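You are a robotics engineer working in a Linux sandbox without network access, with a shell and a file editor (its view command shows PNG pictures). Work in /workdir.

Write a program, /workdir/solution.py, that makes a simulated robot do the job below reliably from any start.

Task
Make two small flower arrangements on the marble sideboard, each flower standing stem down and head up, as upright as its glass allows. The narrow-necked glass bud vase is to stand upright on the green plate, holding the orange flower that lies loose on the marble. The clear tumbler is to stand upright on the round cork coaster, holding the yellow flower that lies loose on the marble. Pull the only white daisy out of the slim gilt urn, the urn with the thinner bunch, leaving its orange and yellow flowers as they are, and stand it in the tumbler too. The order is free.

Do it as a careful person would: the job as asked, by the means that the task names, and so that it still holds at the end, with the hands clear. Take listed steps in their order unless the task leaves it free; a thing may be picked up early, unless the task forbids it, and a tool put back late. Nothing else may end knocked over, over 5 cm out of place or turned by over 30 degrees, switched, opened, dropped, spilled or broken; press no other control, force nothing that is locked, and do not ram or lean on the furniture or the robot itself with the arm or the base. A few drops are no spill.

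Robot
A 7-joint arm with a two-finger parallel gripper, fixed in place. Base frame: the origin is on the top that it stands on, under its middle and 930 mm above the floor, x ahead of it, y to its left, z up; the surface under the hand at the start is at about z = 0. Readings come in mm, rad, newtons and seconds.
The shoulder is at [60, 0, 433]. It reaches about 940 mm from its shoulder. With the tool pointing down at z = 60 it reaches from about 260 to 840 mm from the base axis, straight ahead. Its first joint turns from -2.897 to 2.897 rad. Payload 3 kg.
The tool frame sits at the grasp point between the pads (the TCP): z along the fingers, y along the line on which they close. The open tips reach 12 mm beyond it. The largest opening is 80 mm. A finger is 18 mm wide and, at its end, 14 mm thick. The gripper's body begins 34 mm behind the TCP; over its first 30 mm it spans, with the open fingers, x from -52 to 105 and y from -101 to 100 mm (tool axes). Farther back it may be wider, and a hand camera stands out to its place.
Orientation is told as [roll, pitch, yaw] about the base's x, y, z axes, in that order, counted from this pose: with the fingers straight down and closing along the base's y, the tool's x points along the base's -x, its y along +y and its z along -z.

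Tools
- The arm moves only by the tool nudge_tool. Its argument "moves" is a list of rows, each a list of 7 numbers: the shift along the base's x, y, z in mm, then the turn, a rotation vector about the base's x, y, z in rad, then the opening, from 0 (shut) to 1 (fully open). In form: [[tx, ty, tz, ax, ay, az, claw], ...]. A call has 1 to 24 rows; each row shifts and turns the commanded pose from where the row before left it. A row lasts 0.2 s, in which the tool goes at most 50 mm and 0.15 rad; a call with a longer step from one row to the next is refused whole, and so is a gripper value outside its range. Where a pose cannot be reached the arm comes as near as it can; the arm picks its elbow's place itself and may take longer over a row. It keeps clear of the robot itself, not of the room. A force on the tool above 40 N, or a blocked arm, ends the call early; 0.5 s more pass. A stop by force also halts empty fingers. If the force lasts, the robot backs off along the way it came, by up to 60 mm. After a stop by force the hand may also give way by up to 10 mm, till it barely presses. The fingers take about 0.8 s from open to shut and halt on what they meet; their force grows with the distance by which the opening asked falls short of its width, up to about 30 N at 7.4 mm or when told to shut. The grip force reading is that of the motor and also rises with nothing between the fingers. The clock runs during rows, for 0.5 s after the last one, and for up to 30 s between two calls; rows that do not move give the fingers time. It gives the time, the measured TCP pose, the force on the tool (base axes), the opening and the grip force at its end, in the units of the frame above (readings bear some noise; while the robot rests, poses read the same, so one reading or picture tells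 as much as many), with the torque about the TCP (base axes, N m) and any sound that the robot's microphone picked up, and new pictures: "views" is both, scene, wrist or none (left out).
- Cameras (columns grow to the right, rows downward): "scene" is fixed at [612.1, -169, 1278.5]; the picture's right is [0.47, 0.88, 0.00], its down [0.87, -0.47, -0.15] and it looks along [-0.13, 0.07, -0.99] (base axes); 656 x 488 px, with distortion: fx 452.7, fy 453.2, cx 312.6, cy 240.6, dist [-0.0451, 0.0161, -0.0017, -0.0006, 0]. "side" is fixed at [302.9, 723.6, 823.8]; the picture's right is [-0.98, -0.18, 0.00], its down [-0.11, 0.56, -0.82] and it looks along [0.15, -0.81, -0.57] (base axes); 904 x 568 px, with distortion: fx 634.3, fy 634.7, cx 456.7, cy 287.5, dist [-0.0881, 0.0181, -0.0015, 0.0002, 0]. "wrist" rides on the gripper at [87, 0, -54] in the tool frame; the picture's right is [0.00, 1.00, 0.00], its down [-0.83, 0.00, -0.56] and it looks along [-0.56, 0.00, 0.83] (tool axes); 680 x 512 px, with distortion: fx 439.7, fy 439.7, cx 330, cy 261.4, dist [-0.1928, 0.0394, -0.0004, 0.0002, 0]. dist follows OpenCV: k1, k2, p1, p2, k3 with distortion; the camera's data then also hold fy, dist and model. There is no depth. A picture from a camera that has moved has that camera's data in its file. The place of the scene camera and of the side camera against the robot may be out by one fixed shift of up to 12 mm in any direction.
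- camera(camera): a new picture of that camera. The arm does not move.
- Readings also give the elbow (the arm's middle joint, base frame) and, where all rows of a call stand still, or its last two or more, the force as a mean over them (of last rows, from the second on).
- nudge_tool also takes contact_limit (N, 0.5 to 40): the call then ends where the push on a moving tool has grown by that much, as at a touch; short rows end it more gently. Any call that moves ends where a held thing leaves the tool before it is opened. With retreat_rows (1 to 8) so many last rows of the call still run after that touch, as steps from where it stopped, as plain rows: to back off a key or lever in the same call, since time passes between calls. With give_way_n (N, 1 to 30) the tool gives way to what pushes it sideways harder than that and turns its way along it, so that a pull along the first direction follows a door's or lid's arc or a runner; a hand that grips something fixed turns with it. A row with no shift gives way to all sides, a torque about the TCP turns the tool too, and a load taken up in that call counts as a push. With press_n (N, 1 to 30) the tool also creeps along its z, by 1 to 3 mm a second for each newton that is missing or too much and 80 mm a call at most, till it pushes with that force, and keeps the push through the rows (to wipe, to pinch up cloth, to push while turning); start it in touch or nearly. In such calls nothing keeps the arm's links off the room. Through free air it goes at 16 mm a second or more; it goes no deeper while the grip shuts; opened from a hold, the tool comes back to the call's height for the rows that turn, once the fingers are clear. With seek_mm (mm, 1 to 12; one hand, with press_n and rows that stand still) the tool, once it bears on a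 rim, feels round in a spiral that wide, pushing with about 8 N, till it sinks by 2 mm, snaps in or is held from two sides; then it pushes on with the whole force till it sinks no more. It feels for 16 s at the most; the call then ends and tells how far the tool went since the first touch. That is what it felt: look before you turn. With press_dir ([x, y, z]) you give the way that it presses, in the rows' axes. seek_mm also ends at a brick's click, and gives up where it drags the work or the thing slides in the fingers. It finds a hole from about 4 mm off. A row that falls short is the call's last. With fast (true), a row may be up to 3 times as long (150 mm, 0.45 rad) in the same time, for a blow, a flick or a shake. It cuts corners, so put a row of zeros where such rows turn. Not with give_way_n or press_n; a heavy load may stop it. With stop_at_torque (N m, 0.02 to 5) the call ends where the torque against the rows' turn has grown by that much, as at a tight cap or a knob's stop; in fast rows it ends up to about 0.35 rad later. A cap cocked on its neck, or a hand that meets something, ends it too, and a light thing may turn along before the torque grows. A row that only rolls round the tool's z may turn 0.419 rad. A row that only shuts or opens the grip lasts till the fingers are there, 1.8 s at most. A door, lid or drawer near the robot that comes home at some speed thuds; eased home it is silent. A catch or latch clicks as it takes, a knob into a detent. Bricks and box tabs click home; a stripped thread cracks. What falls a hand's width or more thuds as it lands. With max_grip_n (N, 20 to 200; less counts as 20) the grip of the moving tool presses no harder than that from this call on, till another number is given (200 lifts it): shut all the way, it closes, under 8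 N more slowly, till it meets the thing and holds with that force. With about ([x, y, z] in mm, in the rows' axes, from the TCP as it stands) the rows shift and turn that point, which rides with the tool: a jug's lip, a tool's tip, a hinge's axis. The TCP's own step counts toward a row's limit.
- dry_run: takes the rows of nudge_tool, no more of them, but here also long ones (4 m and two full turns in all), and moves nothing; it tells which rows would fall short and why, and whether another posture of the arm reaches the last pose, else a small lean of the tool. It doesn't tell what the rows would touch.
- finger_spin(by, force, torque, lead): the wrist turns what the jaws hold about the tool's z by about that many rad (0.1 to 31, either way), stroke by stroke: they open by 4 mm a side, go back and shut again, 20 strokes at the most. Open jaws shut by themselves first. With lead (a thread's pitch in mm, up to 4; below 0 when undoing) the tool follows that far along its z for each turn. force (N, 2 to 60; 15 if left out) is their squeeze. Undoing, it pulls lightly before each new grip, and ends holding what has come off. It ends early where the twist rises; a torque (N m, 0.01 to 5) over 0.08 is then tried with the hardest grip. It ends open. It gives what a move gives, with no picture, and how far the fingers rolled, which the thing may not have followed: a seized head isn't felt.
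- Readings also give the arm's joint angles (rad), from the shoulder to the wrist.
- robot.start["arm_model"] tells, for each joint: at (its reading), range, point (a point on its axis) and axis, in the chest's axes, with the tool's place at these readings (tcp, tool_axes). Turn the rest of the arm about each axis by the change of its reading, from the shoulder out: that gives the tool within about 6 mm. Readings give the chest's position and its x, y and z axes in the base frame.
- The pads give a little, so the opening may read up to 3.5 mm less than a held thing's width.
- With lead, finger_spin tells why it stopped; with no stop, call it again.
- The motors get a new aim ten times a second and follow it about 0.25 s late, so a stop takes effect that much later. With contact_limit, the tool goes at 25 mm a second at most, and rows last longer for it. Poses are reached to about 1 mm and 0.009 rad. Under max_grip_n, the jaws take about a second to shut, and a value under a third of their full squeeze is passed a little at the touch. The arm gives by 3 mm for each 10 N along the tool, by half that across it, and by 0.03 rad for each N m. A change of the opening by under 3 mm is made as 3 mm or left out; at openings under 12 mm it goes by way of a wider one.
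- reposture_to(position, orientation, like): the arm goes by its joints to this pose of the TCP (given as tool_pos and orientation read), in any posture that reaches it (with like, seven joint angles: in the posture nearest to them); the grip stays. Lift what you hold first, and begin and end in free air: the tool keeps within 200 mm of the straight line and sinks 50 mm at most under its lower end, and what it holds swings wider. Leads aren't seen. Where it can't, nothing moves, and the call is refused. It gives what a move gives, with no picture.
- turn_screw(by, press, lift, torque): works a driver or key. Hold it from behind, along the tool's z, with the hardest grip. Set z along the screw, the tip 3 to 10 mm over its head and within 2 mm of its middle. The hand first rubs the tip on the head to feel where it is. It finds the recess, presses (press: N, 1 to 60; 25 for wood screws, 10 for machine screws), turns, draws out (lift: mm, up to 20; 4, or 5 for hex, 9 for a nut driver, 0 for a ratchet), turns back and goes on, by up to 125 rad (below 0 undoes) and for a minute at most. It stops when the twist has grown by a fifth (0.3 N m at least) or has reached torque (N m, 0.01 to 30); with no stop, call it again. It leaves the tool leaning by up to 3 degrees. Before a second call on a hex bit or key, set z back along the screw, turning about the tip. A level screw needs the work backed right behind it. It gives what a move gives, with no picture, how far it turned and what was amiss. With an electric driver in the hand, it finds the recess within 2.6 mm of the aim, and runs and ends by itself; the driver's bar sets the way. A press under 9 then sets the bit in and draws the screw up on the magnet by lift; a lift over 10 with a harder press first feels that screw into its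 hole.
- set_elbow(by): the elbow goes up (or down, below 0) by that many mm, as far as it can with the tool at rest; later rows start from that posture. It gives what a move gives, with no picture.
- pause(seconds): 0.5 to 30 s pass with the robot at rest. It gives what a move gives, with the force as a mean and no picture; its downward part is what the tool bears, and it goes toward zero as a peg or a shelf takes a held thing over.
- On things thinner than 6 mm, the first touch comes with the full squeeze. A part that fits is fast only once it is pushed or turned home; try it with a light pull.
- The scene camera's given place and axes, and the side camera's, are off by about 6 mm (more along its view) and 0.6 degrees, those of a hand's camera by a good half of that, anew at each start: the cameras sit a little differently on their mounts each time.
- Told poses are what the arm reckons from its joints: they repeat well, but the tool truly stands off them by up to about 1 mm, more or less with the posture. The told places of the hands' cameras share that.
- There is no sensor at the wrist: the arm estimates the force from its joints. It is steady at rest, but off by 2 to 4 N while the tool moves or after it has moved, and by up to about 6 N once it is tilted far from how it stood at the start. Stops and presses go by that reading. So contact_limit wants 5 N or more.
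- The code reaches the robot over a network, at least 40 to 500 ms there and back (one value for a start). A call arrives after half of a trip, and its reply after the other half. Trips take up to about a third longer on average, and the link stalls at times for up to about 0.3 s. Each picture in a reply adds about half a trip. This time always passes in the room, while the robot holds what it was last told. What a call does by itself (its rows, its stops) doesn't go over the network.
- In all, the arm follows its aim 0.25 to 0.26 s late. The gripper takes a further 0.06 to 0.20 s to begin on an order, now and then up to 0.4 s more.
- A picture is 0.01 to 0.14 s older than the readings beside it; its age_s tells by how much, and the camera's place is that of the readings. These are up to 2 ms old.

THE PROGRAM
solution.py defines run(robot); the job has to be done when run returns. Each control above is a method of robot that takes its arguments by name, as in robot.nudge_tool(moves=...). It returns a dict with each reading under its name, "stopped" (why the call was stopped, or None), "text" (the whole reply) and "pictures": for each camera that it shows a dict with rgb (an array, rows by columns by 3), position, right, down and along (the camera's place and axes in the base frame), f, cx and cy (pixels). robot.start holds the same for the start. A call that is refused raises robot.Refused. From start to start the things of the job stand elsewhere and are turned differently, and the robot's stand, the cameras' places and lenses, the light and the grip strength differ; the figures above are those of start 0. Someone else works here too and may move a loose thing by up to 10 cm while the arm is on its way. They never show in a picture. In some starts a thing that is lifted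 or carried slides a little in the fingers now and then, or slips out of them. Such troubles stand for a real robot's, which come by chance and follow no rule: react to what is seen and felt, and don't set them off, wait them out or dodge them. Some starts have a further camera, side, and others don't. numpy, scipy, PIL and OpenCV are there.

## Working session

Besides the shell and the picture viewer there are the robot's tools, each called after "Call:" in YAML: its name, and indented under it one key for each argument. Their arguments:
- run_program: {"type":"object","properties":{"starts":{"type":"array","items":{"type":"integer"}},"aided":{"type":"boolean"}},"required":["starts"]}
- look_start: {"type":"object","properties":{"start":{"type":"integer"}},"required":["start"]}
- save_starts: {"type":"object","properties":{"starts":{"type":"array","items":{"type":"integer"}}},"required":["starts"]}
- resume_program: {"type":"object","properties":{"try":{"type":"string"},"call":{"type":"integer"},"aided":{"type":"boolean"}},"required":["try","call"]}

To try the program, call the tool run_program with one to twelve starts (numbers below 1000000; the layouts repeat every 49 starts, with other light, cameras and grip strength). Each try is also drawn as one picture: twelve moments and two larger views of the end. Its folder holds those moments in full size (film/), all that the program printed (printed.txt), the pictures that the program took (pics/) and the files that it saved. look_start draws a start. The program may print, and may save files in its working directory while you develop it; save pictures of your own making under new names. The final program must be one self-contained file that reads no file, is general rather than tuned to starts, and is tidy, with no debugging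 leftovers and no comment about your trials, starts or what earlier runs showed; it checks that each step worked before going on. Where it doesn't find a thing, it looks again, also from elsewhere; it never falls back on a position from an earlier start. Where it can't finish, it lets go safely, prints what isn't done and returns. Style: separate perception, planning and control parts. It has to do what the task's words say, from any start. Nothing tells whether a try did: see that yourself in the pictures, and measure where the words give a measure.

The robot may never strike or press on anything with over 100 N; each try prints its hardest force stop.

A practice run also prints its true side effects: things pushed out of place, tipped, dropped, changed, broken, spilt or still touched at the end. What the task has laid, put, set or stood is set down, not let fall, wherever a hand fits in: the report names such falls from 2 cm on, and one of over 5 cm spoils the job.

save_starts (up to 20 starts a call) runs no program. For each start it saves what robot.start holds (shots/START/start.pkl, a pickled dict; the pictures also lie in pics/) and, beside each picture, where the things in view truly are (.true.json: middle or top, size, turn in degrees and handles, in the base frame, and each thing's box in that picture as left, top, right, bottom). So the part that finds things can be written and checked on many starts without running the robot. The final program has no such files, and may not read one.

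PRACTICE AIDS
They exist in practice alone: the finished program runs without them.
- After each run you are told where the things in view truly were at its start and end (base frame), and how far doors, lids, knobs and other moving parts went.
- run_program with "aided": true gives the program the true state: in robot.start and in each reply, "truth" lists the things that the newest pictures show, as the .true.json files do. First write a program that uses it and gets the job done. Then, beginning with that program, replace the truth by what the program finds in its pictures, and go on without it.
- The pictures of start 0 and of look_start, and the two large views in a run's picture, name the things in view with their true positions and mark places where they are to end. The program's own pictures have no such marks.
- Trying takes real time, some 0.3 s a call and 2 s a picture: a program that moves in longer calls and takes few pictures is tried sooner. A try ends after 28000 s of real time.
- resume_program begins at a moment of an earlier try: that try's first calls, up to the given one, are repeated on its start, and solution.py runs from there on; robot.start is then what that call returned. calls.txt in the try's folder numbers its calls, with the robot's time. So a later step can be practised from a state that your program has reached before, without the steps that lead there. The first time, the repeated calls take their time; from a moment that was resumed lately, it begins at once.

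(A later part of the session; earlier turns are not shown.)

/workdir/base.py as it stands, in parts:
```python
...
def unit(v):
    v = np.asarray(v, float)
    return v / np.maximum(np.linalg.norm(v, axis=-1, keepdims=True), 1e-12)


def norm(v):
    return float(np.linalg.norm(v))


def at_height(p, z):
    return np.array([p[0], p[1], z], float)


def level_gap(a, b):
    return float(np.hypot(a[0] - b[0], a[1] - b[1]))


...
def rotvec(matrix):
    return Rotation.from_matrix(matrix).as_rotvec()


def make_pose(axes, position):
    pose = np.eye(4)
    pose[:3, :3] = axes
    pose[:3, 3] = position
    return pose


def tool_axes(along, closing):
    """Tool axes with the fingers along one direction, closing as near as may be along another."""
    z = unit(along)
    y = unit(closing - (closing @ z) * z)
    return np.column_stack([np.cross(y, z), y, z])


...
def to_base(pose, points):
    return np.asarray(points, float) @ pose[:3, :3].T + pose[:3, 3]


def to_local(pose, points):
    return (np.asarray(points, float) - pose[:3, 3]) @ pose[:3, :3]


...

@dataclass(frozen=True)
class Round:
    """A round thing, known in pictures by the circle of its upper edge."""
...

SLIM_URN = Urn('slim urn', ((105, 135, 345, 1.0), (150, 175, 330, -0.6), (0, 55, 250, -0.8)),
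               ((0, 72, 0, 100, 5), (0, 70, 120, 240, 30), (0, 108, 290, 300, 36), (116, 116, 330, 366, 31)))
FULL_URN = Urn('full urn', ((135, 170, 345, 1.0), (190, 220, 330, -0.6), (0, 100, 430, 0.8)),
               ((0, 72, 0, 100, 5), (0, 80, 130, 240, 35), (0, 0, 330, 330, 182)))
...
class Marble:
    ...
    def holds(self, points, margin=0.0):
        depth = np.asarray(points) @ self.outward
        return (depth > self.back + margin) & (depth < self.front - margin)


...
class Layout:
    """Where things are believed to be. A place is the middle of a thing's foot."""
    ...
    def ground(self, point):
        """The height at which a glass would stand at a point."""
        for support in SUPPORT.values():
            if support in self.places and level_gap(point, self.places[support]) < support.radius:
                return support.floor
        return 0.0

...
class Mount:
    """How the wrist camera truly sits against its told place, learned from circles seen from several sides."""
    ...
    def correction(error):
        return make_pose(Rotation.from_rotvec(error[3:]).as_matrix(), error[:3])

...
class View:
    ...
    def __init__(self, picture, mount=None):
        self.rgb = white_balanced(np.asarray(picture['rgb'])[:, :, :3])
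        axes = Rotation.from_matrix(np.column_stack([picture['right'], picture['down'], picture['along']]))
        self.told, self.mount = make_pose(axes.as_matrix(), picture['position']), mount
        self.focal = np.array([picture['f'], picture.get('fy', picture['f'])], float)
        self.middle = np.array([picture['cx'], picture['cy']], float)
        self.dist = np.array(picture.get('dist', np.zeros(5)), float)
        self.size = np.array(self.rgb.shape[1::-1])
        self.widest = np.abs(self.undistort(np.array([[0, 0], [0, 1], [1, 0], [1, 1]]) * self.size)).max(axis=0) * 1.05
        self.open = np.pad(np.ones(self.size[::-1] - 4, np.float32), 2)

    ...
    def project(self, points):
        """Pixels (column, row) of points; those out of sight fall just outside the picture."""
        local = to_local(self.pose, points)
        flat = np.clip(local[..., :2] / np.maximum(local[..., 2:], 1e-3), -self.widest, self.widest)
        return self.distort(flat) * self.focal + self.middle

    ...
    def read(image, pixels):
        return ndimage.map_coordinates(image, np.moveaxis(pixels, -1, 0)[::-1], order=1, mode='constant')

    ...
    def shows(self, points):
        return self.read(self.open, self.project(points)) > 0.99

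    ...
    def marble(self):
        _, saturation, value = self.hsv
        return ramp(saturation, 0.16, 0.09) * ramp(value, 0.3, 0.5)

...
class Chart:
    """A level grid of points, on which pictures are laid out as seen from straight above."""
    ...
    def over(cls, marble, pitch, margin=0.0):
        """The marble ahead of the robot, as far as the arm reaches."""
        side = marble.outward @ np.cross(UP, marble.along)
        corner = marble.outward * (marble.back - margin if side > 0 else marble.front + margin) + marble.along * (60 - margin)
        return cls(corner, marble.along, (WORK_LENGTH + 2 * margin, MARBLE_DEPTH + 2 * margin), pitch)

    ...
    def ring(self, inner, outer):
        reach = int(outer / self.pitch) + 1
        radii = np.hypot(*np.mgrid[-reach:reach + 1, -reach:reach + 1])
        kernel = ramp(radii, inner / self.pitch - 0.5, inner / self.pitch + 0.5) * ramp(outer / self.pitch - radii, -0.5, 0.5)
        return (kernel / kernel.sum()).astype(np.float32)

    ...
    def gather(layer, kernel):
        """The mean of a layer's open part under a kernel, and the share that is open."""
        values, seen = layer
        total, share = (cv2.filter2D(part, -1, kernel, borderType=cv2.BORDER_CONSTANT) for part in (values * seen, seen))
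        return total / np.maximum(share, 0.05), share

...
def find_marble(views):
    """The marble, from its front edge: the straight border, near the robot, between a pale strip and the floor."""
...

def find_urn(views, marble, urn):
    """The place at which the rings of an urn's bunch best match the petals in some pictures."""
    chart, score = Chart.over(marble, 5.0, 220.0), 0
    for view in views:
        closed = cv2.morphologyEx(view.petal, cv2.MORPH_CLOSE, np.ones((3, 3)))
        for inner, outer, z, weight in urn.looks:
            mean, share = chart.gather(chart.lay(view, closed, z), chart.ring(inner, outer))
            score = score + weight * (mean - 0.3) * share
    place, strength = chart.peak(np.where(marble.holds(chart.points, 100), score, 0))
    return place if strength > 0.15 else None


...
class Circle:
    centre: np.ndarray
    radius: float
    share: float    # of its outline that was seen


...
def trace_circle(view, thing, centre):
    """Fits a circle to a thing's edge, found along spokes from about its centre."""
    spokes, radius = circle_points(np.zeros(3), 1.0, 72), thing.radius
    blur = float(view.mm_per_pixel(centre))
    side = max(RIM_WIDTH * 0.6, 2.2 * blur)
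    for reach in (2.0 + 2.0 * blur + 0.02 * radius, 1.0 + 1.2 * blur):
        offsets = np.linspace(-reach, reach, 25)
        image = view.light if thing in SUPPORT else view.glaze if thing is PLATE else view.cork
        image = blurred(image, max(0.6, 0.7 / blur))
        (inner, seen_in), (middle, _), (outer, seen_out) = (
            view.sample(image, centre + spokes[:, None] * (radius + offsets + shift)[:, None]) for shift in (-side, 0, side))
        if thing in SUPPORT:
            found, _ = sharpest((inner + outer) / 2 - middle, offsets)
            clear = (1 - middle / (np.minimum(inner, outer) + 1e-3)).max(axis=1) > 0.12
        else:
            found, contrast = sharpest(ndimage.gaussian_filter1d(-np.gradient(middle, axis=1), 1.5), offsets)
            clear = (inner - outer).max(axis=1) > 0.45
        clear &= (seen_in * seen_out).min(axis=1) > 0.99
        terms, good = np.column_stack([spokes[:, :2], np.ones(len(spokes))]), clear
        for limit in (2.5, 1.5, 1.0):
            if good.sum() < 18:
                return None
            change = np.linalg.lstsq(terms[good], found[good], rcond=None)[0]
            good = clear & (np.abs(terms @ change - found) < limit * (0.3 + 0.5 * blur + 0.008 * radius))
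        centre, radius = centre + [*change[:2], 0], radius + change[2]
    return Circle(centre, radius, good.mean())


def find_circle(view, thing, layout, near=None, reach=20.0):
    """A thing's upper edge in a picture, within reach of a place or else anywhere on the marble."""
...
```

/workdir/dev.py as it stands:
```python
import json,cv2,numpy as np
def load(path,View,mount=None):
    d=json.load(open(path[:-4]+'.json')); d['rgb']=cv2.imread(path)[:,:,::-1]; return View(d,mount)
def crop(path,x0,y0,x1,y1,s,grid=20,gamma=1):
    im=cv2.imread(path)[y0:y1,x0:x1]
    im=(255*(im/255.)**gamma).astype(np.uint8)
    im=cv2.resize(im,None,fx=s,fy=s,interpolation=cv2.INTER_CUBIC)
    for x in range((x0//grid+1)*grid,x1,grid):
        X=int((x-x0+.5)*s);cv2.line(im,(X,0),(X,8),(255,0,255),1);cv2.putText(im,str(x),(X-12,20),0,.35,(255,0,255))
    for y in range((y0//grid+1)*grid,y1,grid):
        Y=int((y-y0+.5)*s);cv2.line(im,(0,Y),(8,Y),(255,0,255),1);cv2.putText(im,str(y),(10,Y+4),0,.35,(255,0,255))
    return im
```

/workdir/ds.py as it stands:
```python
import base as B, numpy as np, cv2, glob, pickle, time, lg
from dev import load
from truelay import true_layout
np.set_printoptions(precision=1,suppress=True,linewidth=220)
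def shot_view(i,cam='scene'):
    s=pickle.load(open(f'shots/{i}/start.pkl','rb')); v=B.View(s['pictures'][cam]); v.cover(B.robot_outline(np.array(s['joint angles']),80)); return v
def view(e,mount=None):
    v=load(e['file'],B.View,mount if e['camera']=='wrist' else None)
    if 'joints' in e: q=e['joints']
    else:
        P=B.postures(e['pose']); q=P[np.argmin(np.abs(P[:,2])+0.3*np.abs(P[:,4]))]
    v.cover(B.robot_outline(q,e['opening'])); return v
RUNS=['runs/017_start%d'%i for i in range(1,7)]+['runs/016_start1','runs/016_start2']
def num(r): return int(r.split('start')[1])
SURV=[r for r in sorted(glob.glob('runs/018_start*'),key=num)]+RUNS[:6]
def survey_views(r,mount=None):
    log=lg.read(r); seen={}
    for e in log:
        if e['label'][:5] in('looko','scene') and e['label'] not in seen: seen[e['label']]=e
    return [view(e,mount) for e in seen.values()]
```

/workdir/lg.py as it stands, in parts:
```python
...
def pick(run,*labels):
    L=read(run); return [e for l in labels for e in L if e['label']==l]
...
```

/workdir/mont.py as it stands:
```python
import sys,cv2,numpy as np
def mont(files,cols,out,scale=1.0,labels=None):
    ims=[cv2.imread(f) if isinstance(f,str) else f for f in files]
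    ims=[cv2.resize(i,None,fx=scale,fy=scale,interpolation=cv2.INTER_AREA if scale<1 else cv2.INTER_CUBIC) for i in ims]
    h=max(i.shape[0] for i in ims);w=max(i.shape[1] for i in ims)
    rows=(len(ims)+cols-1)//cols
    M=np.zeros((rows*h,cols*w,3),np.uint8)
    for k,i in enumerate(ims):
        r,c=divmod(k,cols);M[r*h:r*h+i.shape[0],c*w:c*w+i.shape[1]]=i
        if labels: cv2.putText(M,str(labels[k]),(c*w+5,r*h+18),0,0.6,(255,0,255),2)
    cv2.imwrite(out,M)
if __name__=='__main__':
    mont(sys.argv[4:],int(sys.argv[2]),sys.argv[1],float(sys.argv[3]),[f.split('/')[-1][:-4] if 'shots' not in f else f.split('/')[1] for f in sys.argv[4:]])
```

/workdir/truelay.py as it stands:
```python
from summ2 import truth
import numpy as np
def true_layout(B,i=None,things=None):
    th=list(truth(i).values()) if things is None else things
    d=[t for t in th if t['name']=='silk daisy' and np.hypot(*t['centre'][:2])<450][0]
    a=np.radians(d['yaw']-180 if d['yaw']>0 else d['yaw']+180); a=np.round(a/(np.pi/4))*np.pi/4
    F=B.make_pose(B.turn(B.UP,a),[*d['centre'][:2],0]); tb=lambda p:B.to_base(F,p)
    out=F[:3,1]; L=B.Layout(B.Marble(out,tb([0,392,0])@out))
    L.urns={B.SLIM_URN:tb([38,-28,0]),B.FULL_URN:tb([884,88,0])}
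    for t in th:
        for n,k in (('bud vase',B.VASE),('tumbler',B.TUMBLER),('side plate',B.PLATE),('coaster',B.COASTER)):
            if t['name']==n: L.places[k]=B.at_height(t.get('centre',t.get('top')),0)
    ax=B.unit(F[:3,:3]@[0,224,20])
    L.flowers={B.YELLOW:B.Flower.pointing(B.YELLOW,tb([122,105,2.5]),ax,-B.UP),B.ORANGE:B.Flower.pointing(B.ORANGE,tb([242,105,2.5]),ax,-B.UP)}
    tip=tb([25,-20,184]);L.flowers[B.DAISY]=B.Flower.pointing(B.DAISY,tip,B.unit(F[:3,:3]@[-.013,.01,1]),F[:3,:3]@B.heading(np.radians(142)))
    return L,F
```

View /workdir/v/a.png

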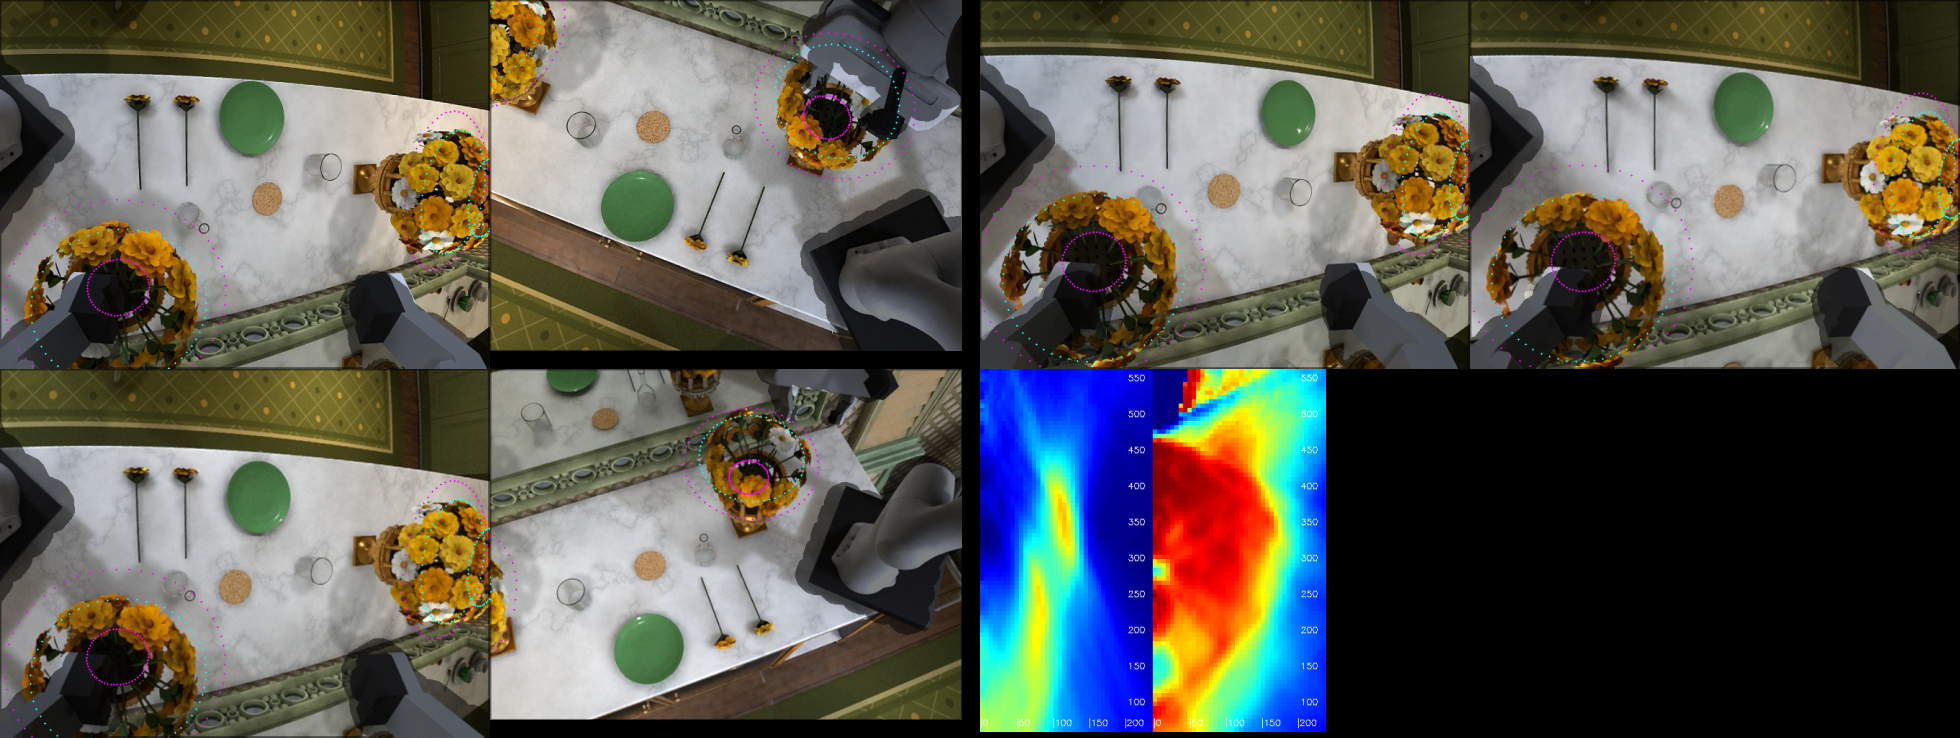

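```bash
cd /workdir && python3 - <<'E'
p='/workdir/src/15_things.py'; s=open(p).read()
s=s.replace("((105, 135, 345, 1.0), (150, 175, 330, -0.6), (0, 55, 250, -0.8))","((100, 128, 360, 1.0), (72, 92, 235, 0.8), (142, 165, 350, -0.8), (0, 55, 250, -1.0))")
s=s.replace("((135, 170, 345, 1.0), (190, 220, 330, -0.6), (0, 100, 430, 0.8))","((120, 155, 350, 1.0), (0, 45, 20, 0.7), (190, 220, 350, -0.9), (75, 105, 10, -0.8))")
open(p,'w').write(s)
p='/workdir/src/22_rounds.py'; s=open(p).read()
a=s.index('def find_urn'); b=s.index('@dataclass\nclass Circle')
s=s[:a]+'''def find_urn(views, marble, urn, others=()):
    """The place, apart from other urns, at which an urn's rings best match the petals and gilt in some pictures."""
    chart, score = Chart.over(marble, 4.0, 200.0), 0
    for inner, outer, z, weight in urn.looks:
        means, shares = zip(*(chart.gather(chart.lay(view, view.petal, z), chart.ring(inner, outer)) for view in views))
        trust = np.array(shares) * np.array([view.trust for view in views])[:, None, None]
        score = score + weight * (trust * (np.array(means) - 0.3)).sum(axis=0) / (trust.sum(axis=0) + 0.1)
    allowed = marble.holds(chart.points, 100)
    for other in others:
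        allowed &= np.linalg.norm(chart.points - other, axis=-1) > 330
    place, strength = chart.peak(score * allowed)
    return place if strength > 0.45 else None


'''+s[b:]
s=s.replace('''    share: float    # of its outline that was seen
''','''    share: float    # of its outline that was seen
''')
s=s.replace('''            clear = (1 - middle / (np.minimum(inner, outer) + 1e-3)).max(axis=1) > 0.12
''','''            beside = np.minimum(inner, outer)
            clear = ((middle < 0.88 * beside) & (beside > 0.3)).any(axis=1)
''')
open(p,'w').write(s)
p='/workdir/src/20_camera.py'; s=open(p).read()
s=s.replace('''        self.focal = np''','''        self.trust = 0.25 if mount is None else 1.0     # a fixed camera's place is known only roughly
        self.focal = np''')
open(p,'w').write(s)
p='/workdir/ds.py'; s=open(p).read()
s=s.replace("v=load(e['file'],B.View,mount if e['camera']=='wrist' else None)","v=load(e['file'],B.View,(mount or B.Mount()) if e['camera']=='wrist' else None)")
open(p,'w').write(s)
E
cat src/[0-4]*.py > base.py
cat > t.py <<'E'
from ds import *
pk=B.Chart.peak
def peak(s,score):
    global last
    r=pk(s,score); last=r[1]; return r
B.Chart.peak=peak
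for r in SURV:
    i=num(r); L,F=true_layout(B,i); vs=survey_views(r); t=time.time()
    m=B.find_marble(vs); t1=time.time(); u={}; print(i,end=' ')
    for k in L.urns:
        p=u[k]=B.find_urn(vs,m,k,list(u.values())); print(None if p is None else (B.to_local(F,p)-B.to_local(F,L.urns[k]))[:2].round(),round(last,2),end=' ')
    lay=B.Layout(m,L.urns)
    for th in (B.VASE,B.TUMBLER):
        out=[]
        for v in vs:
            c=B.find_circle(v,th,lay)
            out.append('-' if c is None else f'{B.level_gap(c.centre,L.places[th]):.0f}/{c.share*10:.0f}/{last:.2f}')
        print(th.name[-5:],*out,end=' | ')
    print()
E
python3 t.py
```

```text
0 [-4. -6.] 1.01 [-18. -12.] 0.95  vase - - 8/10/0.69 - - | mbler - 13/10/0.46 9/10/0.54 - 13/10/0.47 | 
7 [-4. -5.] 1.0 [-22.   8.] 0.92  vase 6/10/0.61 9/10/0.60 - - 9/10/0.61 | mbler 8/9/0.41 7/9/0.48 - - 7/9/0.48 | 
10 [-7.  5.] 1.01 [-13.  -0.] 0.9  vase 5/10/0.52 418/7/0.56 4/10/0.56 - 418/7/0.55 | mbler 8/9/0.37 15/10/0.40 - - 15/10/0.39 | 
13 [-8.  0.] 0.81 [-26.   2.] 0.77  vase 3/10/0.57 21/10/0.51 5/10/0.51 - 21/10/0.51 | mbler - 19/9/0.25 5/8/0.37 - 19/8/0.26 | 
14 [-9. -3.] 0.95 [-31.  12.] 0.94  vase 6/10/0.68 8/10/0.69 - - 8/10/0.67 | mbler 9/10/0.58 9/10/0.68 - - 9/10/0.67 | 
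17 [-4. -6.] 1.03 [-30.  -8.] 0.9  vase - 475/5/0.49 2/10/0.52 2/8/0.53 475/5/0.50 | mbler - 11/9/0.25 5/8/0.35 - 11/9/0.25 | 
21 [-9. -3.] 0.91 [-23.   8.] 0.92  vase 8/8/0.36 22/10/0.58 - - 22/10/0.56 | mbler 10/7/0.25 24/10/0.54 - - 24/10/0.54 | 
26 [-2. -3.] 1.0 [-27.   2.] 0.92  vase 4/10/0.66 16/10/0.65 - - 16/10/0.66 | mbler 7/10/0.52 13/10/0.67 - - 13/10/0.67 | 
34 [-8. -4.] 0.95 [-22.   6.] 0.89  vase 6/10/0.63 9/10/0.65 5/10/0.54 - 9/10/0.66 | mbler - 12/10/0.68 6/8/0.38 - 12/10/0.68 | 
42 [-8. -6.] 0.8 [-18.   4.] 0.86  vase 4/10/0.45 9/10/0.50 6/10/0.42 - 9/10/0.49 | mbler - 8/10/0.57 7/7/0.26 - 8/10/0.57 | 
45 [-5. -5.] 0.8 [-31.   2.] 0.95  vase 4/10/0.50 10/10/0.46 1/10/0.49 299/5/0.37 - | mbler - 9/9/0.44 5/7/0.27 - 9/9/0.45 | 
52 [-12.  -6.] 0.74 [-38.  -4.] 0.84  vase 206/5/0.42 32/10/0.45 1/10/0.62 - 33/10/0.44 | mbler - 33/10/0.56 10/10/0.53 - 33/10/0.54 | 
1 [-4.  0.] 1.01 [-22.   6.] 0.97  vase 8/10/0.74 - 4/10/0.70 - | mbler - 12/9/0.31 3/10/0.48 - | 
2 [-6. -1.] 0.91 [-39.  -8.] 0.92  vase 5/10/0.58 23/10/0.66 - - | mbler 10/9/0.42 24/10/0.61 - - | 
3 [-8. -2.] 0.93 [-30.   4.] 0.82  vase 203/5/0.44 242/6/0.47 3/10/0.65 - | mbler - 773/5/0.27 7/10/0.53 - | 
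4 [-6. -3.] 0.9 [-25.   5.] 0.87  vase 1/8/0.45 9/10/0.44 4/10/0.58 315/5/0.35 | mbler - 6/10/0.43 4/9/0.38 11/6/0.41 | 
5 [-17.  -9.] 0.74 [-35.  -2.] 0.95  vase 5/10/0.65 15/10/0.59 - - | mbler 6/10/0.42 15/10/0.55 - - | 
6 [-5. -1.] 0.97 [-31. -10.] 0.95  vase 238/5/0.40 12/10/0.65 4/10/0.74 5/10/0.72 | mbler - 17/10/0.53 6/10/0.59 - | 
```

```bash
cd /workdir && cat > t.py <<'E'
from ds import *
from mont import mont
ims=[]
def ortho(v,F,c,z,R=130,p=1.0):
    g=np.arange(-R,R,p); P=np.stack(np.broadcast_arrays(c[0]+g[None,:],c[1]-g[:,None],z),-1); px=v.project(B.to_base(F,P)).astype(np.float32)
    im=cv2.remap(np.clip(v.rgb*170,0,255).astype(np.uint8)[:,:,::-1].copy(),px[...,0],px[...,1],1)
    n=len(g)//2; cv2.drawMarker(im,(n,n),(255,0,255),0,260,1)
    for r in (50,100): cv2.circle(im,(n,n),int(r/p),(255,255,0),1)
    return im
for r,lab,c,z in [(1,'lookout1',(884,88),15),(4,'lookout1',(884,88),15),(1,'orange flower left',(884,88),15),(1,'orange flower check0',(884,88),15),(2,'bud vase look1',(884,88),15),(1,'scene0',(884,88),15),
    (2,'bud vase approach0',(38,-28),15),(5,'scene0',(38,-28),15),(1,'lookout0',(38,-28),240),(1,'white daisy look0',(38,-28),240),(2,'white daisy look0',(38,-28),240),(4,'white daisy look0',(38,-28),240)]:
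    e=lg.pick(f'runs/017_start{r}',lab)[0]; ims.append(ortho(view(e),e['F'],c,z))
mont(ims,6,'v/a.png',1.2)
E
python3 t.py
```

```text
(no output)
```

View /workdir/v/a.png

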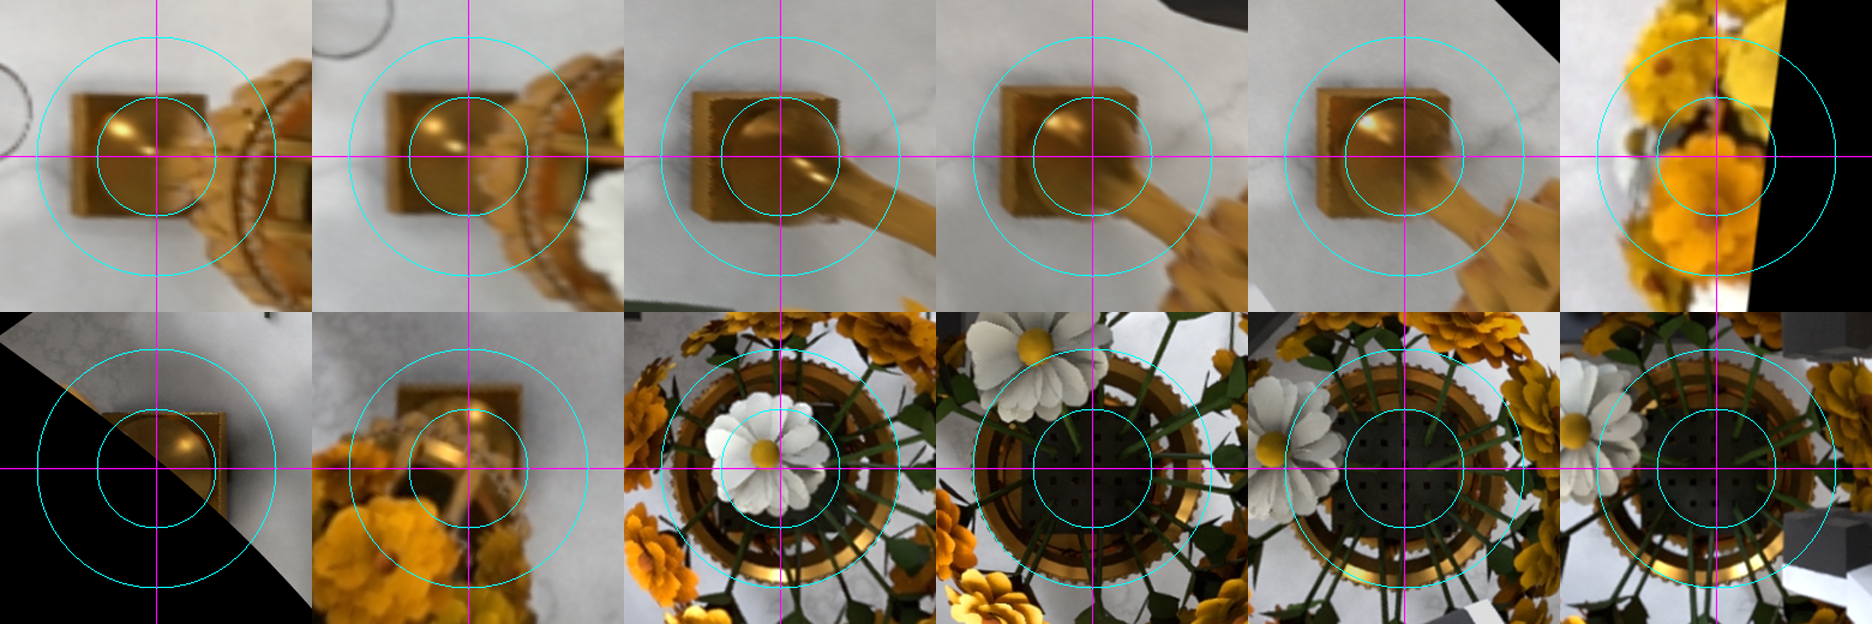

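```bash
cd /workdir && sed -i 's/((120, 155, 350, 1.0), (0, 45, 20, 0.7), (190, 220, 350, -0.9), (75, 105, 10, -0.8))/((120, 155, 340, 1.0), (0, 45, 5, 0.7), (190, 220, 340, -0.9), (75, 105, 0, -0.4))/' src/15_things.py && cat src/[0-4]*.py > base.py
cat > t.py <<'E'
from ds import *
print([ (B.to_local(F,B.find_urn(vs,L.marble,B.FULL_URN,[L.urns[B.SLIM_URN]]))[:2]-[884,88]).round().tolist() for r in SURV[::2] for (L,F),vs in [(true_layout(B,num(r)),survey_views(r))]])
NAMES={B.VASE:'bud vase',B.TUMBLER:'tumbler',B.PLATE:'side plate',B.COASTER:'coaster'}
data={}
for r in RUNS:
    L,F=true_layout(B,num(r)); mount=B.Mount(); rows=[]
    for e in lg.read(r):
        if e['camera']!='wrist': continue
        v=view(e,mount)
        for th,n in NAMES.items():
            t=e['true'][n]; c=np.array(t.get('centre',t.get('top')),float); L.places[th]=B.at_height(c,c[2]-th.height/2 if th in B.SUPPORT else 0)
        for th,n in NAMES.items():
            if e['label'].startswith(n) and e['label'].split()[-1] in('shut','lifted','over','down'): continue
            p=L.places[th].copy(); p[2]=L.ground(p) if th in B.SUPPORT else 0
            if not v.shows(p+B.UP*th.height): continue
            c=B.find_circle(v,th,L,p,20)
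            if c is not None: rows.append((th.name,e['label'],p,v.told,B.unit(B.to_local(v.pose,c.centre)),c.radius,c.share,c.centre))
    data[r]=rows; print(r,len(rows))
pickle.dump(data,open('circ.pkl','wb'))
E
time python3 t.py
```

```text
[[-6.0, -12.0], [-1.0, -0.0], [-19.0, 12.0], [-7.0, 8.0], [-10.0, 4.0], [-18.0, 0.0], [-10.0, 4.0], [-18.0, 4.0], [-19.0, -0.0]]Traceback (most recent call last):
  File "/workdir/t.py", line 15, in <module>
    if not v.shows(p+B.UP*th.height): continue
           ~~~~~~~^^^^^^^^^^^^^^^^^^
  File "/workdir/base.py", line 408, in shows
    return self.read(self.open, self.project(points)) > 0.99
           ~~~~~~~~~^^^^^^^^^^^^^^^^^^^^^^^^^^^^^^^^^
  File "/workdir/base.py", line 400, in read
    return ndimage.map_coordinates(image, np.moveaxis(pixels, -1, 0)[::-1], order=1, mode='constant')
           ~~~~~~~~~~~~~~~~~~~~~~~^^^^^^^^^^^^^^^^^^^^^^^^^^^^^^^^^^^^^^^^^^^^^^^^^^^^^^^^^^^^^^^^^^^
    raise RuntimeError('input and output rank must be > 0')
RuntimeError: input and output rank must be > 0

real	0m4.040s
user	0m4.122s
sys	0m0.132s
```

```bash
cd /workdir && python3 - <<'E'
p='/workdir/src/20_camera.py'; s=open(p).read()
s=s.replace('''        return ndimage.map_coordinates(image, np.moveaxis(pixels, -1, 0)[::-1], order=1, mode='constant')
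''','''        return ndimage.map_coordinates(image, pixels.reshape(-1, 2).T[::-1], order=1).reshape(pixels.shape[:-1])
''')
open(p,'w').write(s)
E
cat src/[0-4]*.py > base.py; time python3 t.py | tail -8
cat > t2.py <<'E'
from ds import *
from scipy import optimize
data=pickle.load(open('circ.pkl','rb'))
TH={t.name:t for t in (B.VASE,B.TUMBLER,B.PLATE,B.COASTER)}
# joint fit against the truth: per-run mount, common height offsets
def hit(row,M,dz):
    n,lab,p,told,ray,rad,share,c=row; P=told@M; d=P[:3,:3]@ray; z=p[2]+TH[n].height+dz
    L=(z-P[2,3])/d[2]; L0=np.linalg.norm(c-told[:3,3]); return P[:2,3]+d[:2]*L-p[:2],L,d,rad*L/L0
def res(x):
    out=[]
    for k,(r,rows) in enumerate(data.items()):
        M=B.Mount.correction(x[4+6*k:10+6*k])
        for row in rows:
            e,L,d,_=hit(row,M,x[list(TH).index(row[0])]); out.append(e*-d[2]/(0.5+L/700))
    return np.concatenate(out)
s=optimize.least_squares(res,np.zeros(4+6*len(data)),loss='soft_l1',x_scale=[1]*4+[1,1,1,.002,.002,.002]*len(data))
print(dict(zip(TH,s.x[:4].round(2))))
R={n:[] for n in TH}
for k,(r,rows) in enumerate(data.items()):
    x=s.x[4+6*k:10+6*k]; M=B.Mount.correction(x); print(r,x[:3],np.degrees(x[3:]).round(2).tolist())
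    for row in rows:
        e,L,d,rad=hit(row,M,s.x[list(TH).index(row[0])]); R[row[0]].append((np.hypot(*e),rad,row[6],L))
        if np.hypot(*e)>3: print('    ',row[0],row[1],e,round(row[6],2),round(L),round(rad,1))
for n,a in R.items(): print(n,len(a),np.percentile(a,[5,50,95],axis=0).round(2).tolist())
pickle.dump({r:s.x[4+6*k:10+6*k] for k,r in enumerate(data)},open('mounts.pkl','wb'))
E
time python3 t2.py
```

```text
runs/017_start1 85
runs/017_start2 71
runs/017_start3 21
runs/017_start4 63
runs/017_start5 83
runs/017_start6 67
runs/016_start1 73
runs/016_start2 61
{'bud vase': np.float64(-0.29), 'tumbler': np.float64(-0.76), 'green plate': np.float64(0.49), 'cork coaster': np.float64(-3.36)}
runs/017_start1 [-2.8 -0.3  4.5] [-0.3, 0.25, -0.46]
     cork coaster tumbler over [ 1.8 -2.8] 0.58 215 52.1
runs/017_start2 [ 0.8  2.4 -2.3] [0.22, 0.36, -0.25]
     tumbler tumbler look1 [ 1.3 -3.5] 0.96 254 38.9
     cork coaster tumbler look1 [ 1.8 -2.7] 0.9 336 50.1
     tumbler yellow flower check0 [ 2. -3.] 0.99 437 39.0
     tumbler yellow flower check1 [-0.7 -5.2] 1.0 443 38.7
     cork coaster yellow flower check1 [-0.  -5.3] 0.83 524 50.1
     tumbler tumbler look1 [ 0.1 -3.7] 0.99 333 38.6
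     cork coaster tumbler look1 [ 0.4 -3.2] 0.89 415 49.9
     tumbler white daisy check1 [ 1.6 -4.1] 0.94 436 38.8
     cork coaster white daisy check1 [ 1.6 -4.6] 0.82 509 50.5
     green plate bud vase look1 [ 2.4 -2.1] 0.88 377 99.5
     cork coaster bud vase look1 [ 3.1 -2.9] 0.79 542 51.0
     tumbler orange flower above [ 1.  -4.6] 0.94 467 39.0
     cork coaster orange flower above [ 0.4 -5.4] 0.51 537 50.5
     tumbler orange flower low [ 0.3 -4.9] 0.72 375 39.0
     cork coaster orange flower low [ 0.5 -4.8] 0.79 427 51.1
     tumbler orange flower down [-0.  -4.7] 0.61 367 39.3
     cork coaster orange flower down [ 0.6 -4.5] 0.78 418 51.2
     tumbler orange flower left [ 0.8 -5. ] 0.68 403 39.0
     cork coaster orange flower left [ 1.3 -4.6] 0.74 449 51.2
     bud vase orange flower check0 [ 3.2 -0.8] 0.86 392 11.3
     tumbler orange flower check0 [ 3.7 -2.7] 0.79 601 39.0
     green plate orange flower check0 [ 2.9 -1.5] 0.96 500 99.5
     cork coaster orange flower check0 [ 3.4 -3.1] 0.81 655 51.0
     bud vase orange flower check1 [ 2.2 -3.9] 0.89 393 11.2
     tumbler orange flower check1 [ 5.3 -5.6] 0.5 649 38.7
     green plate orange flower check1 [ 3.3 -4.8] 0.97 498 99.0
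runs/017_start3 [ 3.4 -2.  -4.1] [-0.11, 0.04, -0.1]
runs/017_start4 [ 1.1  5.5 -1.9] [0.14, -0.32, 0.56]
     tumbler lookout2 [ 4.4 -2.1] 0.56 997 39.6
     green plate lookout2 [ 4.1 -0.8] 1.0 916 98.9
     cork coaster yellow flower check0 [3.  0.6] 0.85 514 50.3
     green plate yellow flower check1 [ 0.7 -3.3] 0.82 605 98.8
     green plate tumbler look1 [ 3.3 -1.7] 0.46 447 98.4
     tumbler white daisy check1 [ 3. -3.] 0.93 437 39.3
     cork coaster white daisy check1 [ 4.3 -2.7] 0.85 513 50.6
     cork coaster bud vase look1 [ 3.  -0.1] 0.82 548 51.0
     tumbler lookout1 [-3.3 -0.5] 0.86 909 38.6
     cork coaster lookout1 [-3.4  0.2] 0.85 985 49.7
     green plate lookout2 [ 3.7 -0.2] 0.79 916 98.8
runs/017_start5 [ 0.9 -1.7  3.5] [0.09, 0.23, 0.11]
     cork coaster orange flower look [1.2 3.2] 0.65 423 50.3
runs/017_start6 [ 1.5 -1.8 -0.5] [0.17, 0.08, -0.3]
runs/016_start1 [-2.6 -0.2  4.8] [-0.27, 0.23, -0.45]
     cork coaster tumbler over [ 1.6 -2.7] 0.53 214 52.0
runs/016_start2 [ 0.5  2.2 -2.1] [0.19, 0.38, -0.38]
     cork coaster tumbler over [3.4 0.3] 0.6 214 51.8
     tumbler tumbler look1 [ 0.9 -3.1] 0.96 253 38.8
     cork coaster tumbler look1 [ 2.5 -3.4] 0.89 337 50.1
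     green plate white daisy lifted [-3.3  2.6] 0.58 921 98.4
     cork coaster white daisy check0 [ 2.7 -1.7] 0.82 483 50.5
     tumbler white daisy check1 [-1.  -4.2] 0.94 419 38.8
     green plate white daisy check1 [-2.2 -2.6] 0.6 449 99.2
     cork coaster white daisy check1 [ 0.4 -5.2] 0.88 498 50.2
     cork coaster yellow flower check0 [ 1.2 -3.8] 0.85 482 50.4
     bud vase yellow flower check1 [0.  3.3] 0.57 345 11.5
     tumbler yellow flower check1 [ 6.5 -0.5] 0.56 388 37.9
     cork coaster bud vase look1 [ 2.2 -4.3] 0.51 546 50.4
     tumbler lookout0 [4.4 3.2] 0.49 834 39.3
bud vase 109 [[0.21, 10.56, 0.57, 101.44], [0.78, 10.94, 0.96, 304.0], [2.5, 11.28, 1.0, 850.61]]
tumbler 133 [[0.26, 38.4, 0.55, 152.2], [1.07, 38.74, 0.93, 373.57], [4.78, 39.07, 1.0, 913.12]]
green plate 118 [[0.34, 98.47, 0.51, 219.23], [1.07, 99.2, 0.94, 462.97], [3.38, 99.74, 1.0, 961.59]]
cork coaster 164 [[0.39, 49.66, 0.51, 191.82], [1.24, 50.31, 0.83, 417.16], [4.61, 51.51, 1.0, 938.82]]
real	0m20.030s
user	0m19.732s
sys	0m0.267s

real	0m2.539s
user	0m3.642s
sys	0m0.028s
```

```bash
cd /workdir && cat > t3.py <<'E'
from ds import *
from scipy import optimize
data=pickle.load(open('circ.pkl','rb'))
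TH={t.name:t for t in (B.VASE,B.TUMBLER,B.PLATE,B.COASTER)}; DZ=dict(zip(TH,[-.3,-.8,.5,-3.3]))
def errs(x,rows,use):
    x=x*use; M=B.Mount.correction(x[:6]); out=[]
    for n,lab,p,told,ray,rad,share,c in rows:
        f=ray[:2]/ray[2]; f=f*(1+x[6]+x[7]*(f@f))*[1+x[8],1-x[8]]
        P=told@M; d=P[:3,:3]@B.unit([*f,1]); z=p[2]+TH[n].height+DZ[n]+x[11]
        L=(z-P[2,3])/d[2]; out.append([*(P[:2,3]+d[:2]*L-p[:2]-x[9:11]-x[12]*np.array([-p[1],p[0]])),-d[2]/(0.5+L/700)])
    return np.array(out)
for r,rows in data.items():
    print(r,end=' ')
    for use in ([1]*6+[0]*7,[1]*9+[0]*4,[1]*6+[0]*3+[1]*4):
        use=np.array(use)
        def res(x):
            e=errs(x,rows,use); return np.concatenate([(e[:,:2]*e[:,2:]).ravel(),x*1e-3])
        s=optimize.least_squares(res,np.zeros(13),loss='soft_l1',x_scale=[1,1,1,.002,.002,.002,.01,.01,.01,1,1,1,.002])
        e=np.hypot(*errs(s.x,rows,use)[:,:2].T); print(f'| {np.median(e):.2f} {np.percentile(e,90):.2f}',(s.x*[1,1,1,1,1,1,100,100,100,1,1,1,1000])[6:][use[6:]>0],end=' ')
    print()
r='runs/017_start2'; rows=data[r]; x=np.r_[pickle.load(open('mounts.pkl','rb'))[r],np.zeros(7)]
last=None
for row,e in zip(rows,errs(x,rows,1)):
    if row[1]!=last: print('\n',row[1].ljust(24),row[3][:3,3].round(),row[3][:3,2].round(1),row[3][:3,0].round(1),end=' ')
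    last=row[1]; print(row[0][-3:],e[:2],end='')
E
python3 t3.py; head -30 runs/017_start2/calls.txt | cut -c1-200
```

```text
runs/017_start1 | 0.79 1.56 [] | 0.81 1.48 [-0.3  1.  -0. ] | 0.58 1.10 [ 0.7 -0.1 -0.2  0.1] 
runs/017_start2 | 2.54 4.91 [] | 2.51 4.62 [ 0.4  1.8 -0.1] | 1.67 3.07 [-0.3 -3.2  0.5  2.7] 
runs/017_start3 | 0.57 1.13 [] | 0.54 0.87 [-0.4  1.1  0.2] | 0.37 1.36 [-0.3  0.1 -0.6 -0.4] 
runs/017_start4 | 1.54 3.45 [] | 1.53 3.36 [ 0.5 -0.6  0.4] | 1.15 3.65 [ 0.9 -0.2 -0.3  0. ] 
runs/017_start5 | 0.96 1.80 [] | 0.96 1.71 [-0.  -0.3  0.1] | 0.56 1.01 [ 0.3  0.8 -0.4  0.1] 
runs/017_start6 | 0.92 1.81 [] | 0.91 1.66 [ 0.2 -0.4  0.1] | 0.71 1.58 [-0.1  0.8  0.9 -0.4] 
runs/016_start1 | 1.00 1.54 [] | 0.89 1.56 [-0.2  0.6  0.1] | 0.48 1.20 [ 0.9  0.3 -0.  -0.3] 
runs/016_start2 | 2.03 4.16 [] | 1.93 4.05 [0.2 0.9 0.1] | 1.31 3.13 [-1.  -2.9  0.6  3.3] 

 lookout0                 [ 188. -194.  800.] [ 0.2 -0.4 -0.9] [ 0.6 -0.7  0.4] ase [-0.6 -2. ]ler [-0.8 -0.3]ate [-2.2 -1.9]ter [-0.3 -2.1]
 lookout1                 [270.   0. 800.] [ 0.4 -0.1 -0.9] [0.9 0.  0.4] ate [-2.5 -0.4]ter [-0.9 -0. ]
 bud vase approach0       [ 235. -446.  287.] [-0. -0. -1.] [-0.  1. -0.] ase [ 0.4 -0. ]
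 bud vase approach1       [ 220. -445.  247.] [-0. -0. -1.] [-0.  1. -0.] ase [0.7 0.5]
 bud vase over            [ 552. -478.  267.] [-0. -0. -1.] [-0.4  0.9 -0. ] ate [-0.2 -0.7]
 bud vase down            [ 552. -478.  233.] [-0. -0. -1.] [-0.4  0.9 -0. ] ate [ 0.1 -0.2]
 bud vase left            [ 579. -465.  294.] [-0. -0. -1.] [-0.4  0.9 -0. ] ase [0.7 0.9]ate [ 0.1 -1.1]
 tumbler approach0        [ 435. -680.  226.] [ 0.3  0.2 -0.9] [-0.7  0.7 -0.1] ler [0.7 0.9]ter [-0.2 -1. ]
 tumbler approach1        [ 430. -688.  187.] [ 0.3  0.2 -0.9] [-0.7  0.7 -0.1] ler [1.1 1. ]ter [-0.3 -0.6]
 tumbler shut             [ 429. -688.  157.] [ 0.3  0.2 -0.9] [-0.7  0.7 -0.1] ter [-0.4 -0.3]
 tumbler lifted           [ 432. -687.  177.] [ 0.3  0.2 -0.9] [-0.7  0.7 -0.1] ter [-0.2 -0.3]
 tumbler over             [ 287. -641.  199.] [ 0.3  0.2 -0.9] [-0.7  0.7 -0.1] ter [ 1.6 -0.2]
 tumbler down             [ 287. -642.  164.] [ 0.3  0.2 -0.9] [-0.7  0.7 -0.1] ter [ 0.6 -0.4]
 tumbler left             [ 293. -635.  233.] [ 0.3  0.2 -0.9] [-0.7  0.7 -0.1] ler [ 0.8 -0. ]ter [ 0.1 -0.1]
 tumbler look0            [ 287. -623.  337.] [ 0.4 -0.  -0.9] [-0.  1. -0.] ler [ 0.3 -0.8]ate [-1.3 -1.3]ter [-0.6 -0.6]
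 tumbler look1            [ 473. -558.  312.] [-0.5 -0.3 -0.8] [ 0.5 -0.9 -0. ] ler [ 1.2 -3.5]ter [ 1.9 -2.6]
 yellow flower check0     [ 500. -381.  428.] [-0.3 -0.7 -0.6] [ 0.9  0.1 -0.5] ler [ 2. -3.]ter [ 2.  -2.1]
 yellow flower check1     [ 581. -623.  478.] [-0.6  0.1 -0.8] [-0.8 -0.   0.6] ler [-0.7 -5.2]ter [-0.  -5.3]
 tumbler look0            [ 276. -574.  413.] [ 0.4 -0.2 -0.9] [0.5 0.9 0. ] ler [ 0.  -1.2]ate [-2.7 -1.1]ter [-0.8 -0.5]
 tumbler look1            [ 533. -623.  380.] [-0.6 -0.  -0.8] [ 0. -1.  0.] ler [ 0.1 -3.7]ter [ 0.4 -3.2]
 white daisy left         [ 403. -534.  336.] [-0.2 -0.4 -0.9] [-0.9  0.4 -0. ] ler [0.7 0. ]ter [ 0.8 -0.2]
 white daisy check0       [ 361. -343.  428.] [ 0.1 -0.8 -0.6] [ 0.7  0.5 -0.5] ase [1.8 1.8]ler [2.9 0.2]ate [1.5 1.3]ter [2.7 0.4]
 white daisy check1       [ 603. -484.  428.] [-0.7 -0.3 -0.7] [-0.6 -0.3  0.7] ler [ 1.5 -4.1]ter [ 1.6 -4.6]
 bud vase look0           [ 548. -522.  395.] [ 0.2  0.4 -0.9] [-0.9  0.5 -0. ] ase [ 0.2 -0.2]ate [-0.4 -2.5]
 bud vase look1           [ 651. -345.  369.] [-0.3 -0.5 -0.8] [ 0.9 -0.5  0. ] ase [ 2.4 -1.7]ate [ 2.4 -2.1]ter [ 3.2 -2.9]
 orange flower above      [ 586. -402.  438.] [ 0.  -0.8 -0.6] [-1.  0. -0.] ler [ 1.  -4.6]ter [ 0.5 -5.4]
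 orange flower low        [ 586. -402.  292.] [-0.  -0.8 -0.6] [-1.  0.  0.] ler [ 0.3 -5. ]ter [ 0.6 -4.8]
 orange flower down       [ 587. -402.  277.] [-0.  -0.8 -0.6] [-1.  0.  0.] ler [-0.1 -4.8]ter [ 0.6 -4.5]
 orange flower left       [ 586. -347.  276.] [-0.  -0.8 -0.6] [-1.  0. -0.] ase [ 0.8 -0.9]ler [ 0.7 -5.1]ter [ 1.4 -4.5]
 orange flower check0     [ 586. -179.  427.] [ 0.1 -0.8 -0.6] [ 0.7  0.5 -0.5] ase [ 3.2 -0.8]ler [ 3.6 -2.8]ate [ 2.9 -1.5]ter [ 3.4 -3.1]
 orange flower check1     [ 828. -318.  428.] [-0.7 -0.3 -0.6] [-0.1 -0.9  0.5] ase [ 2.2 -3.9]ler [ 5.2 -5.7]ate [ 3.3 -4.8]
 lookout0                 [ 188. -194.  800.] [ 0.2 -0.4 -0.9] [ 0.6 -0.7  0.4] ase [-1.1  0.1]ler [-0.4 -1.5]ate [-1.8 -1.8]ter [-0.7 -0.9]
 lookout1                 [270.  -1. 800.] [ 0.4 -0.1 -0.9] [ 0.9 -0.   0.4] ase [-0.8  0.4]ate [-2.5 -0.6]1 1.9 s reposture_to
2 3.9 s reposture_to
3 5.7 s reposture_to
4 6.8 s reposture_to
5 7.1 s camera
6 7.6 s camera
7 9.4 s reposture_to
8 9.7 s camera
9 11.3 s reposture_to
10 12.8 s reposture_to
11 14.5 s reposture_to
12 16.2 s reposture_to
13 17.9 s reposture_to
14 20.2 s reposture_to
15 20.6 s camera
16 22.7 s nudge_tool
17 24.7 s reposture_to
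18 26.7 s reposture_to
19 28.8 s reposture_to
20 29.8 s nudge_tool
21 30.2 s camera
22 31.9 s nudge_tool
23 32.2 s camera
24 34.3 s nudge_tool
25 36.5 s nudge_tool
26 36.8 s camera
27 38.5 s nudge_tool
28 38.8 s camera
29 44.3 s nudge_tool
30 44.7 s camera
```

```bash
cd /workdir && ls runs/017_start2 runs/017_start2/film; cat runs/017_start2/pics/015_wrist.json; python3 - <<'E'
import pickle
s=pickle.load(open('shots/2/start.pkl','rb')); print([k for k in s]); print(s['arm_model'])
E
```

```text
runs/017_start2:
calls.txt
film
film.png
log.pkl
pics
printed.txt
solution.py

runs/017_start2/film:
00_0s.png
01_18s.png
02_36s.png
03_62s.png
04_86s.png
05_103s.png
06_130s.png
07_158s.png
08_200s.png
09_254s.png
10_301s.png
11_353s.png
['stopped', 'text', 'time_s', 'tool_pos', 'orientation', 'ft_force', 'moment', 'opening', 'grip_force', 'joint angles', 'elbow', 'chest position', 'chest axes', 'pictures', 'arm_model']
{'at': [-0.06702, -0.53267, -0.0918, 2.04448, -0.05079, 1.62228, -0.14923], 'range': [[-2.86234, 2.86234], [-1.72788, 1.72788], [-2.86234, 2.86234], [0.10472, 3.03687], [-2.86234, 2.86234], [-0.57596, 3.12414], [-3.64774, 2.07694]], 'point': [[60.0, 0.0, 0.0], [60.0, 0.0, 0.0], [-100.1, 10.7, 272.3], [-30.0, -1.5, 314.0], [343.9, -61.5, 418.1], [343.9, -61.5, 418.1], [431.5, -75.1, 311.6]], 'axis': [[0.0, 0.0, 1.0], [0.067, 0.9978, 0.0], [-0.5067, 0.034, 0.8615], [0.1455, 0.9883, 0.0466], [0.9873, -0.1481, 0.057], [0.1486, 0.9889, -0.0041], [0.0049, -0.0049, -1.0]], 'slides': [False, False, False, False, False, False, False], 'tcp': [432.0, -75.6, 211.6], 'tool_axes': [[-1.0, -0.0002, -0.0049], [-0.0002, 1.0, -0.0049], [0.0049, -0.0049, -1.0]]}cat: runs/017_start2/pics/015_wrist.json: No such file or directory
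```

```bash
cd /workdir && cat > t3.py <<'E'
from ds import *
import json
for r in RUNS[:4:1]:
    out=[]
    for e in lg.read(r):
        if e['camera']!='wrist': continue
        d=json.load(open(e['file'][:-4]+'.json')); P=B.make_pose(np.column_stack([d['right'],d['down'],d['along']]),d['position'])
        rel=np.linalg.inv(e['pose'])@P; out.append([*rel[:3,3],*np.degrees(B.rotvec(rel[:3,:3]@B.tool_axes(B.CAMERA_ALONG,np.array([1.,0,0])).T))])
    out=np.array(out); print(r,np.median(out,0),np.abs(out-np.median(out,0)).max(0).round(2).tolist(),np.std(out,0).round(2).tolist())
print(d)
E
python3 t3.py
```

```text
runs/017_start1 [  86.7   -0.   -53.6 -101.1    0.   148.8] [0.72, 0.75, 0.6, 202.44, 0.24, 297.75] [0.31, 0.35, 0.23, 83.35, 0.1, 122.63]
runs/017_start2 [  86.7   -0.   -53.5 -101.1   -0.   148.8] [1.36, 1.29, 1.13, 202.39, 0.4, 297.94] [0.44, 0.37, 0.31, 80.89, 0.12, 119.06]
runs/017_start3 [  86.7    0.   -53.6 -101.1    0.   148.8] [0.82, 0.84, 0.57, 202.37, 0.27, 297.66] [0.3, 0.36, 0.23, 66.92, 0.14, 98.44]
runs/017_start4 [  87.1   -0.   -53.3  101.1   -0.  -148.8] [0.8, 0.63, 0.7, 202.38, 0.25, 297.72] [0.26, 0.28, 0.26, 99.72, 0.11, 146.75]
{'position': [187.9, 194.1, 800.1], 'right': [0.637, 0.6555, 0.4057], 'down': [0.6672, -0.7325, 0.1361], 'along': [0.3863, 0.184, -0.9038], 'f': 439.7, 'cx': 330.0, 'cy': 261.4, 'fy': 439.7, 'dist': [-0.1928, 0.0394, -0.0004, 0.0002, 0], 'model': 'radial', 'age_s': 0.112}
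```

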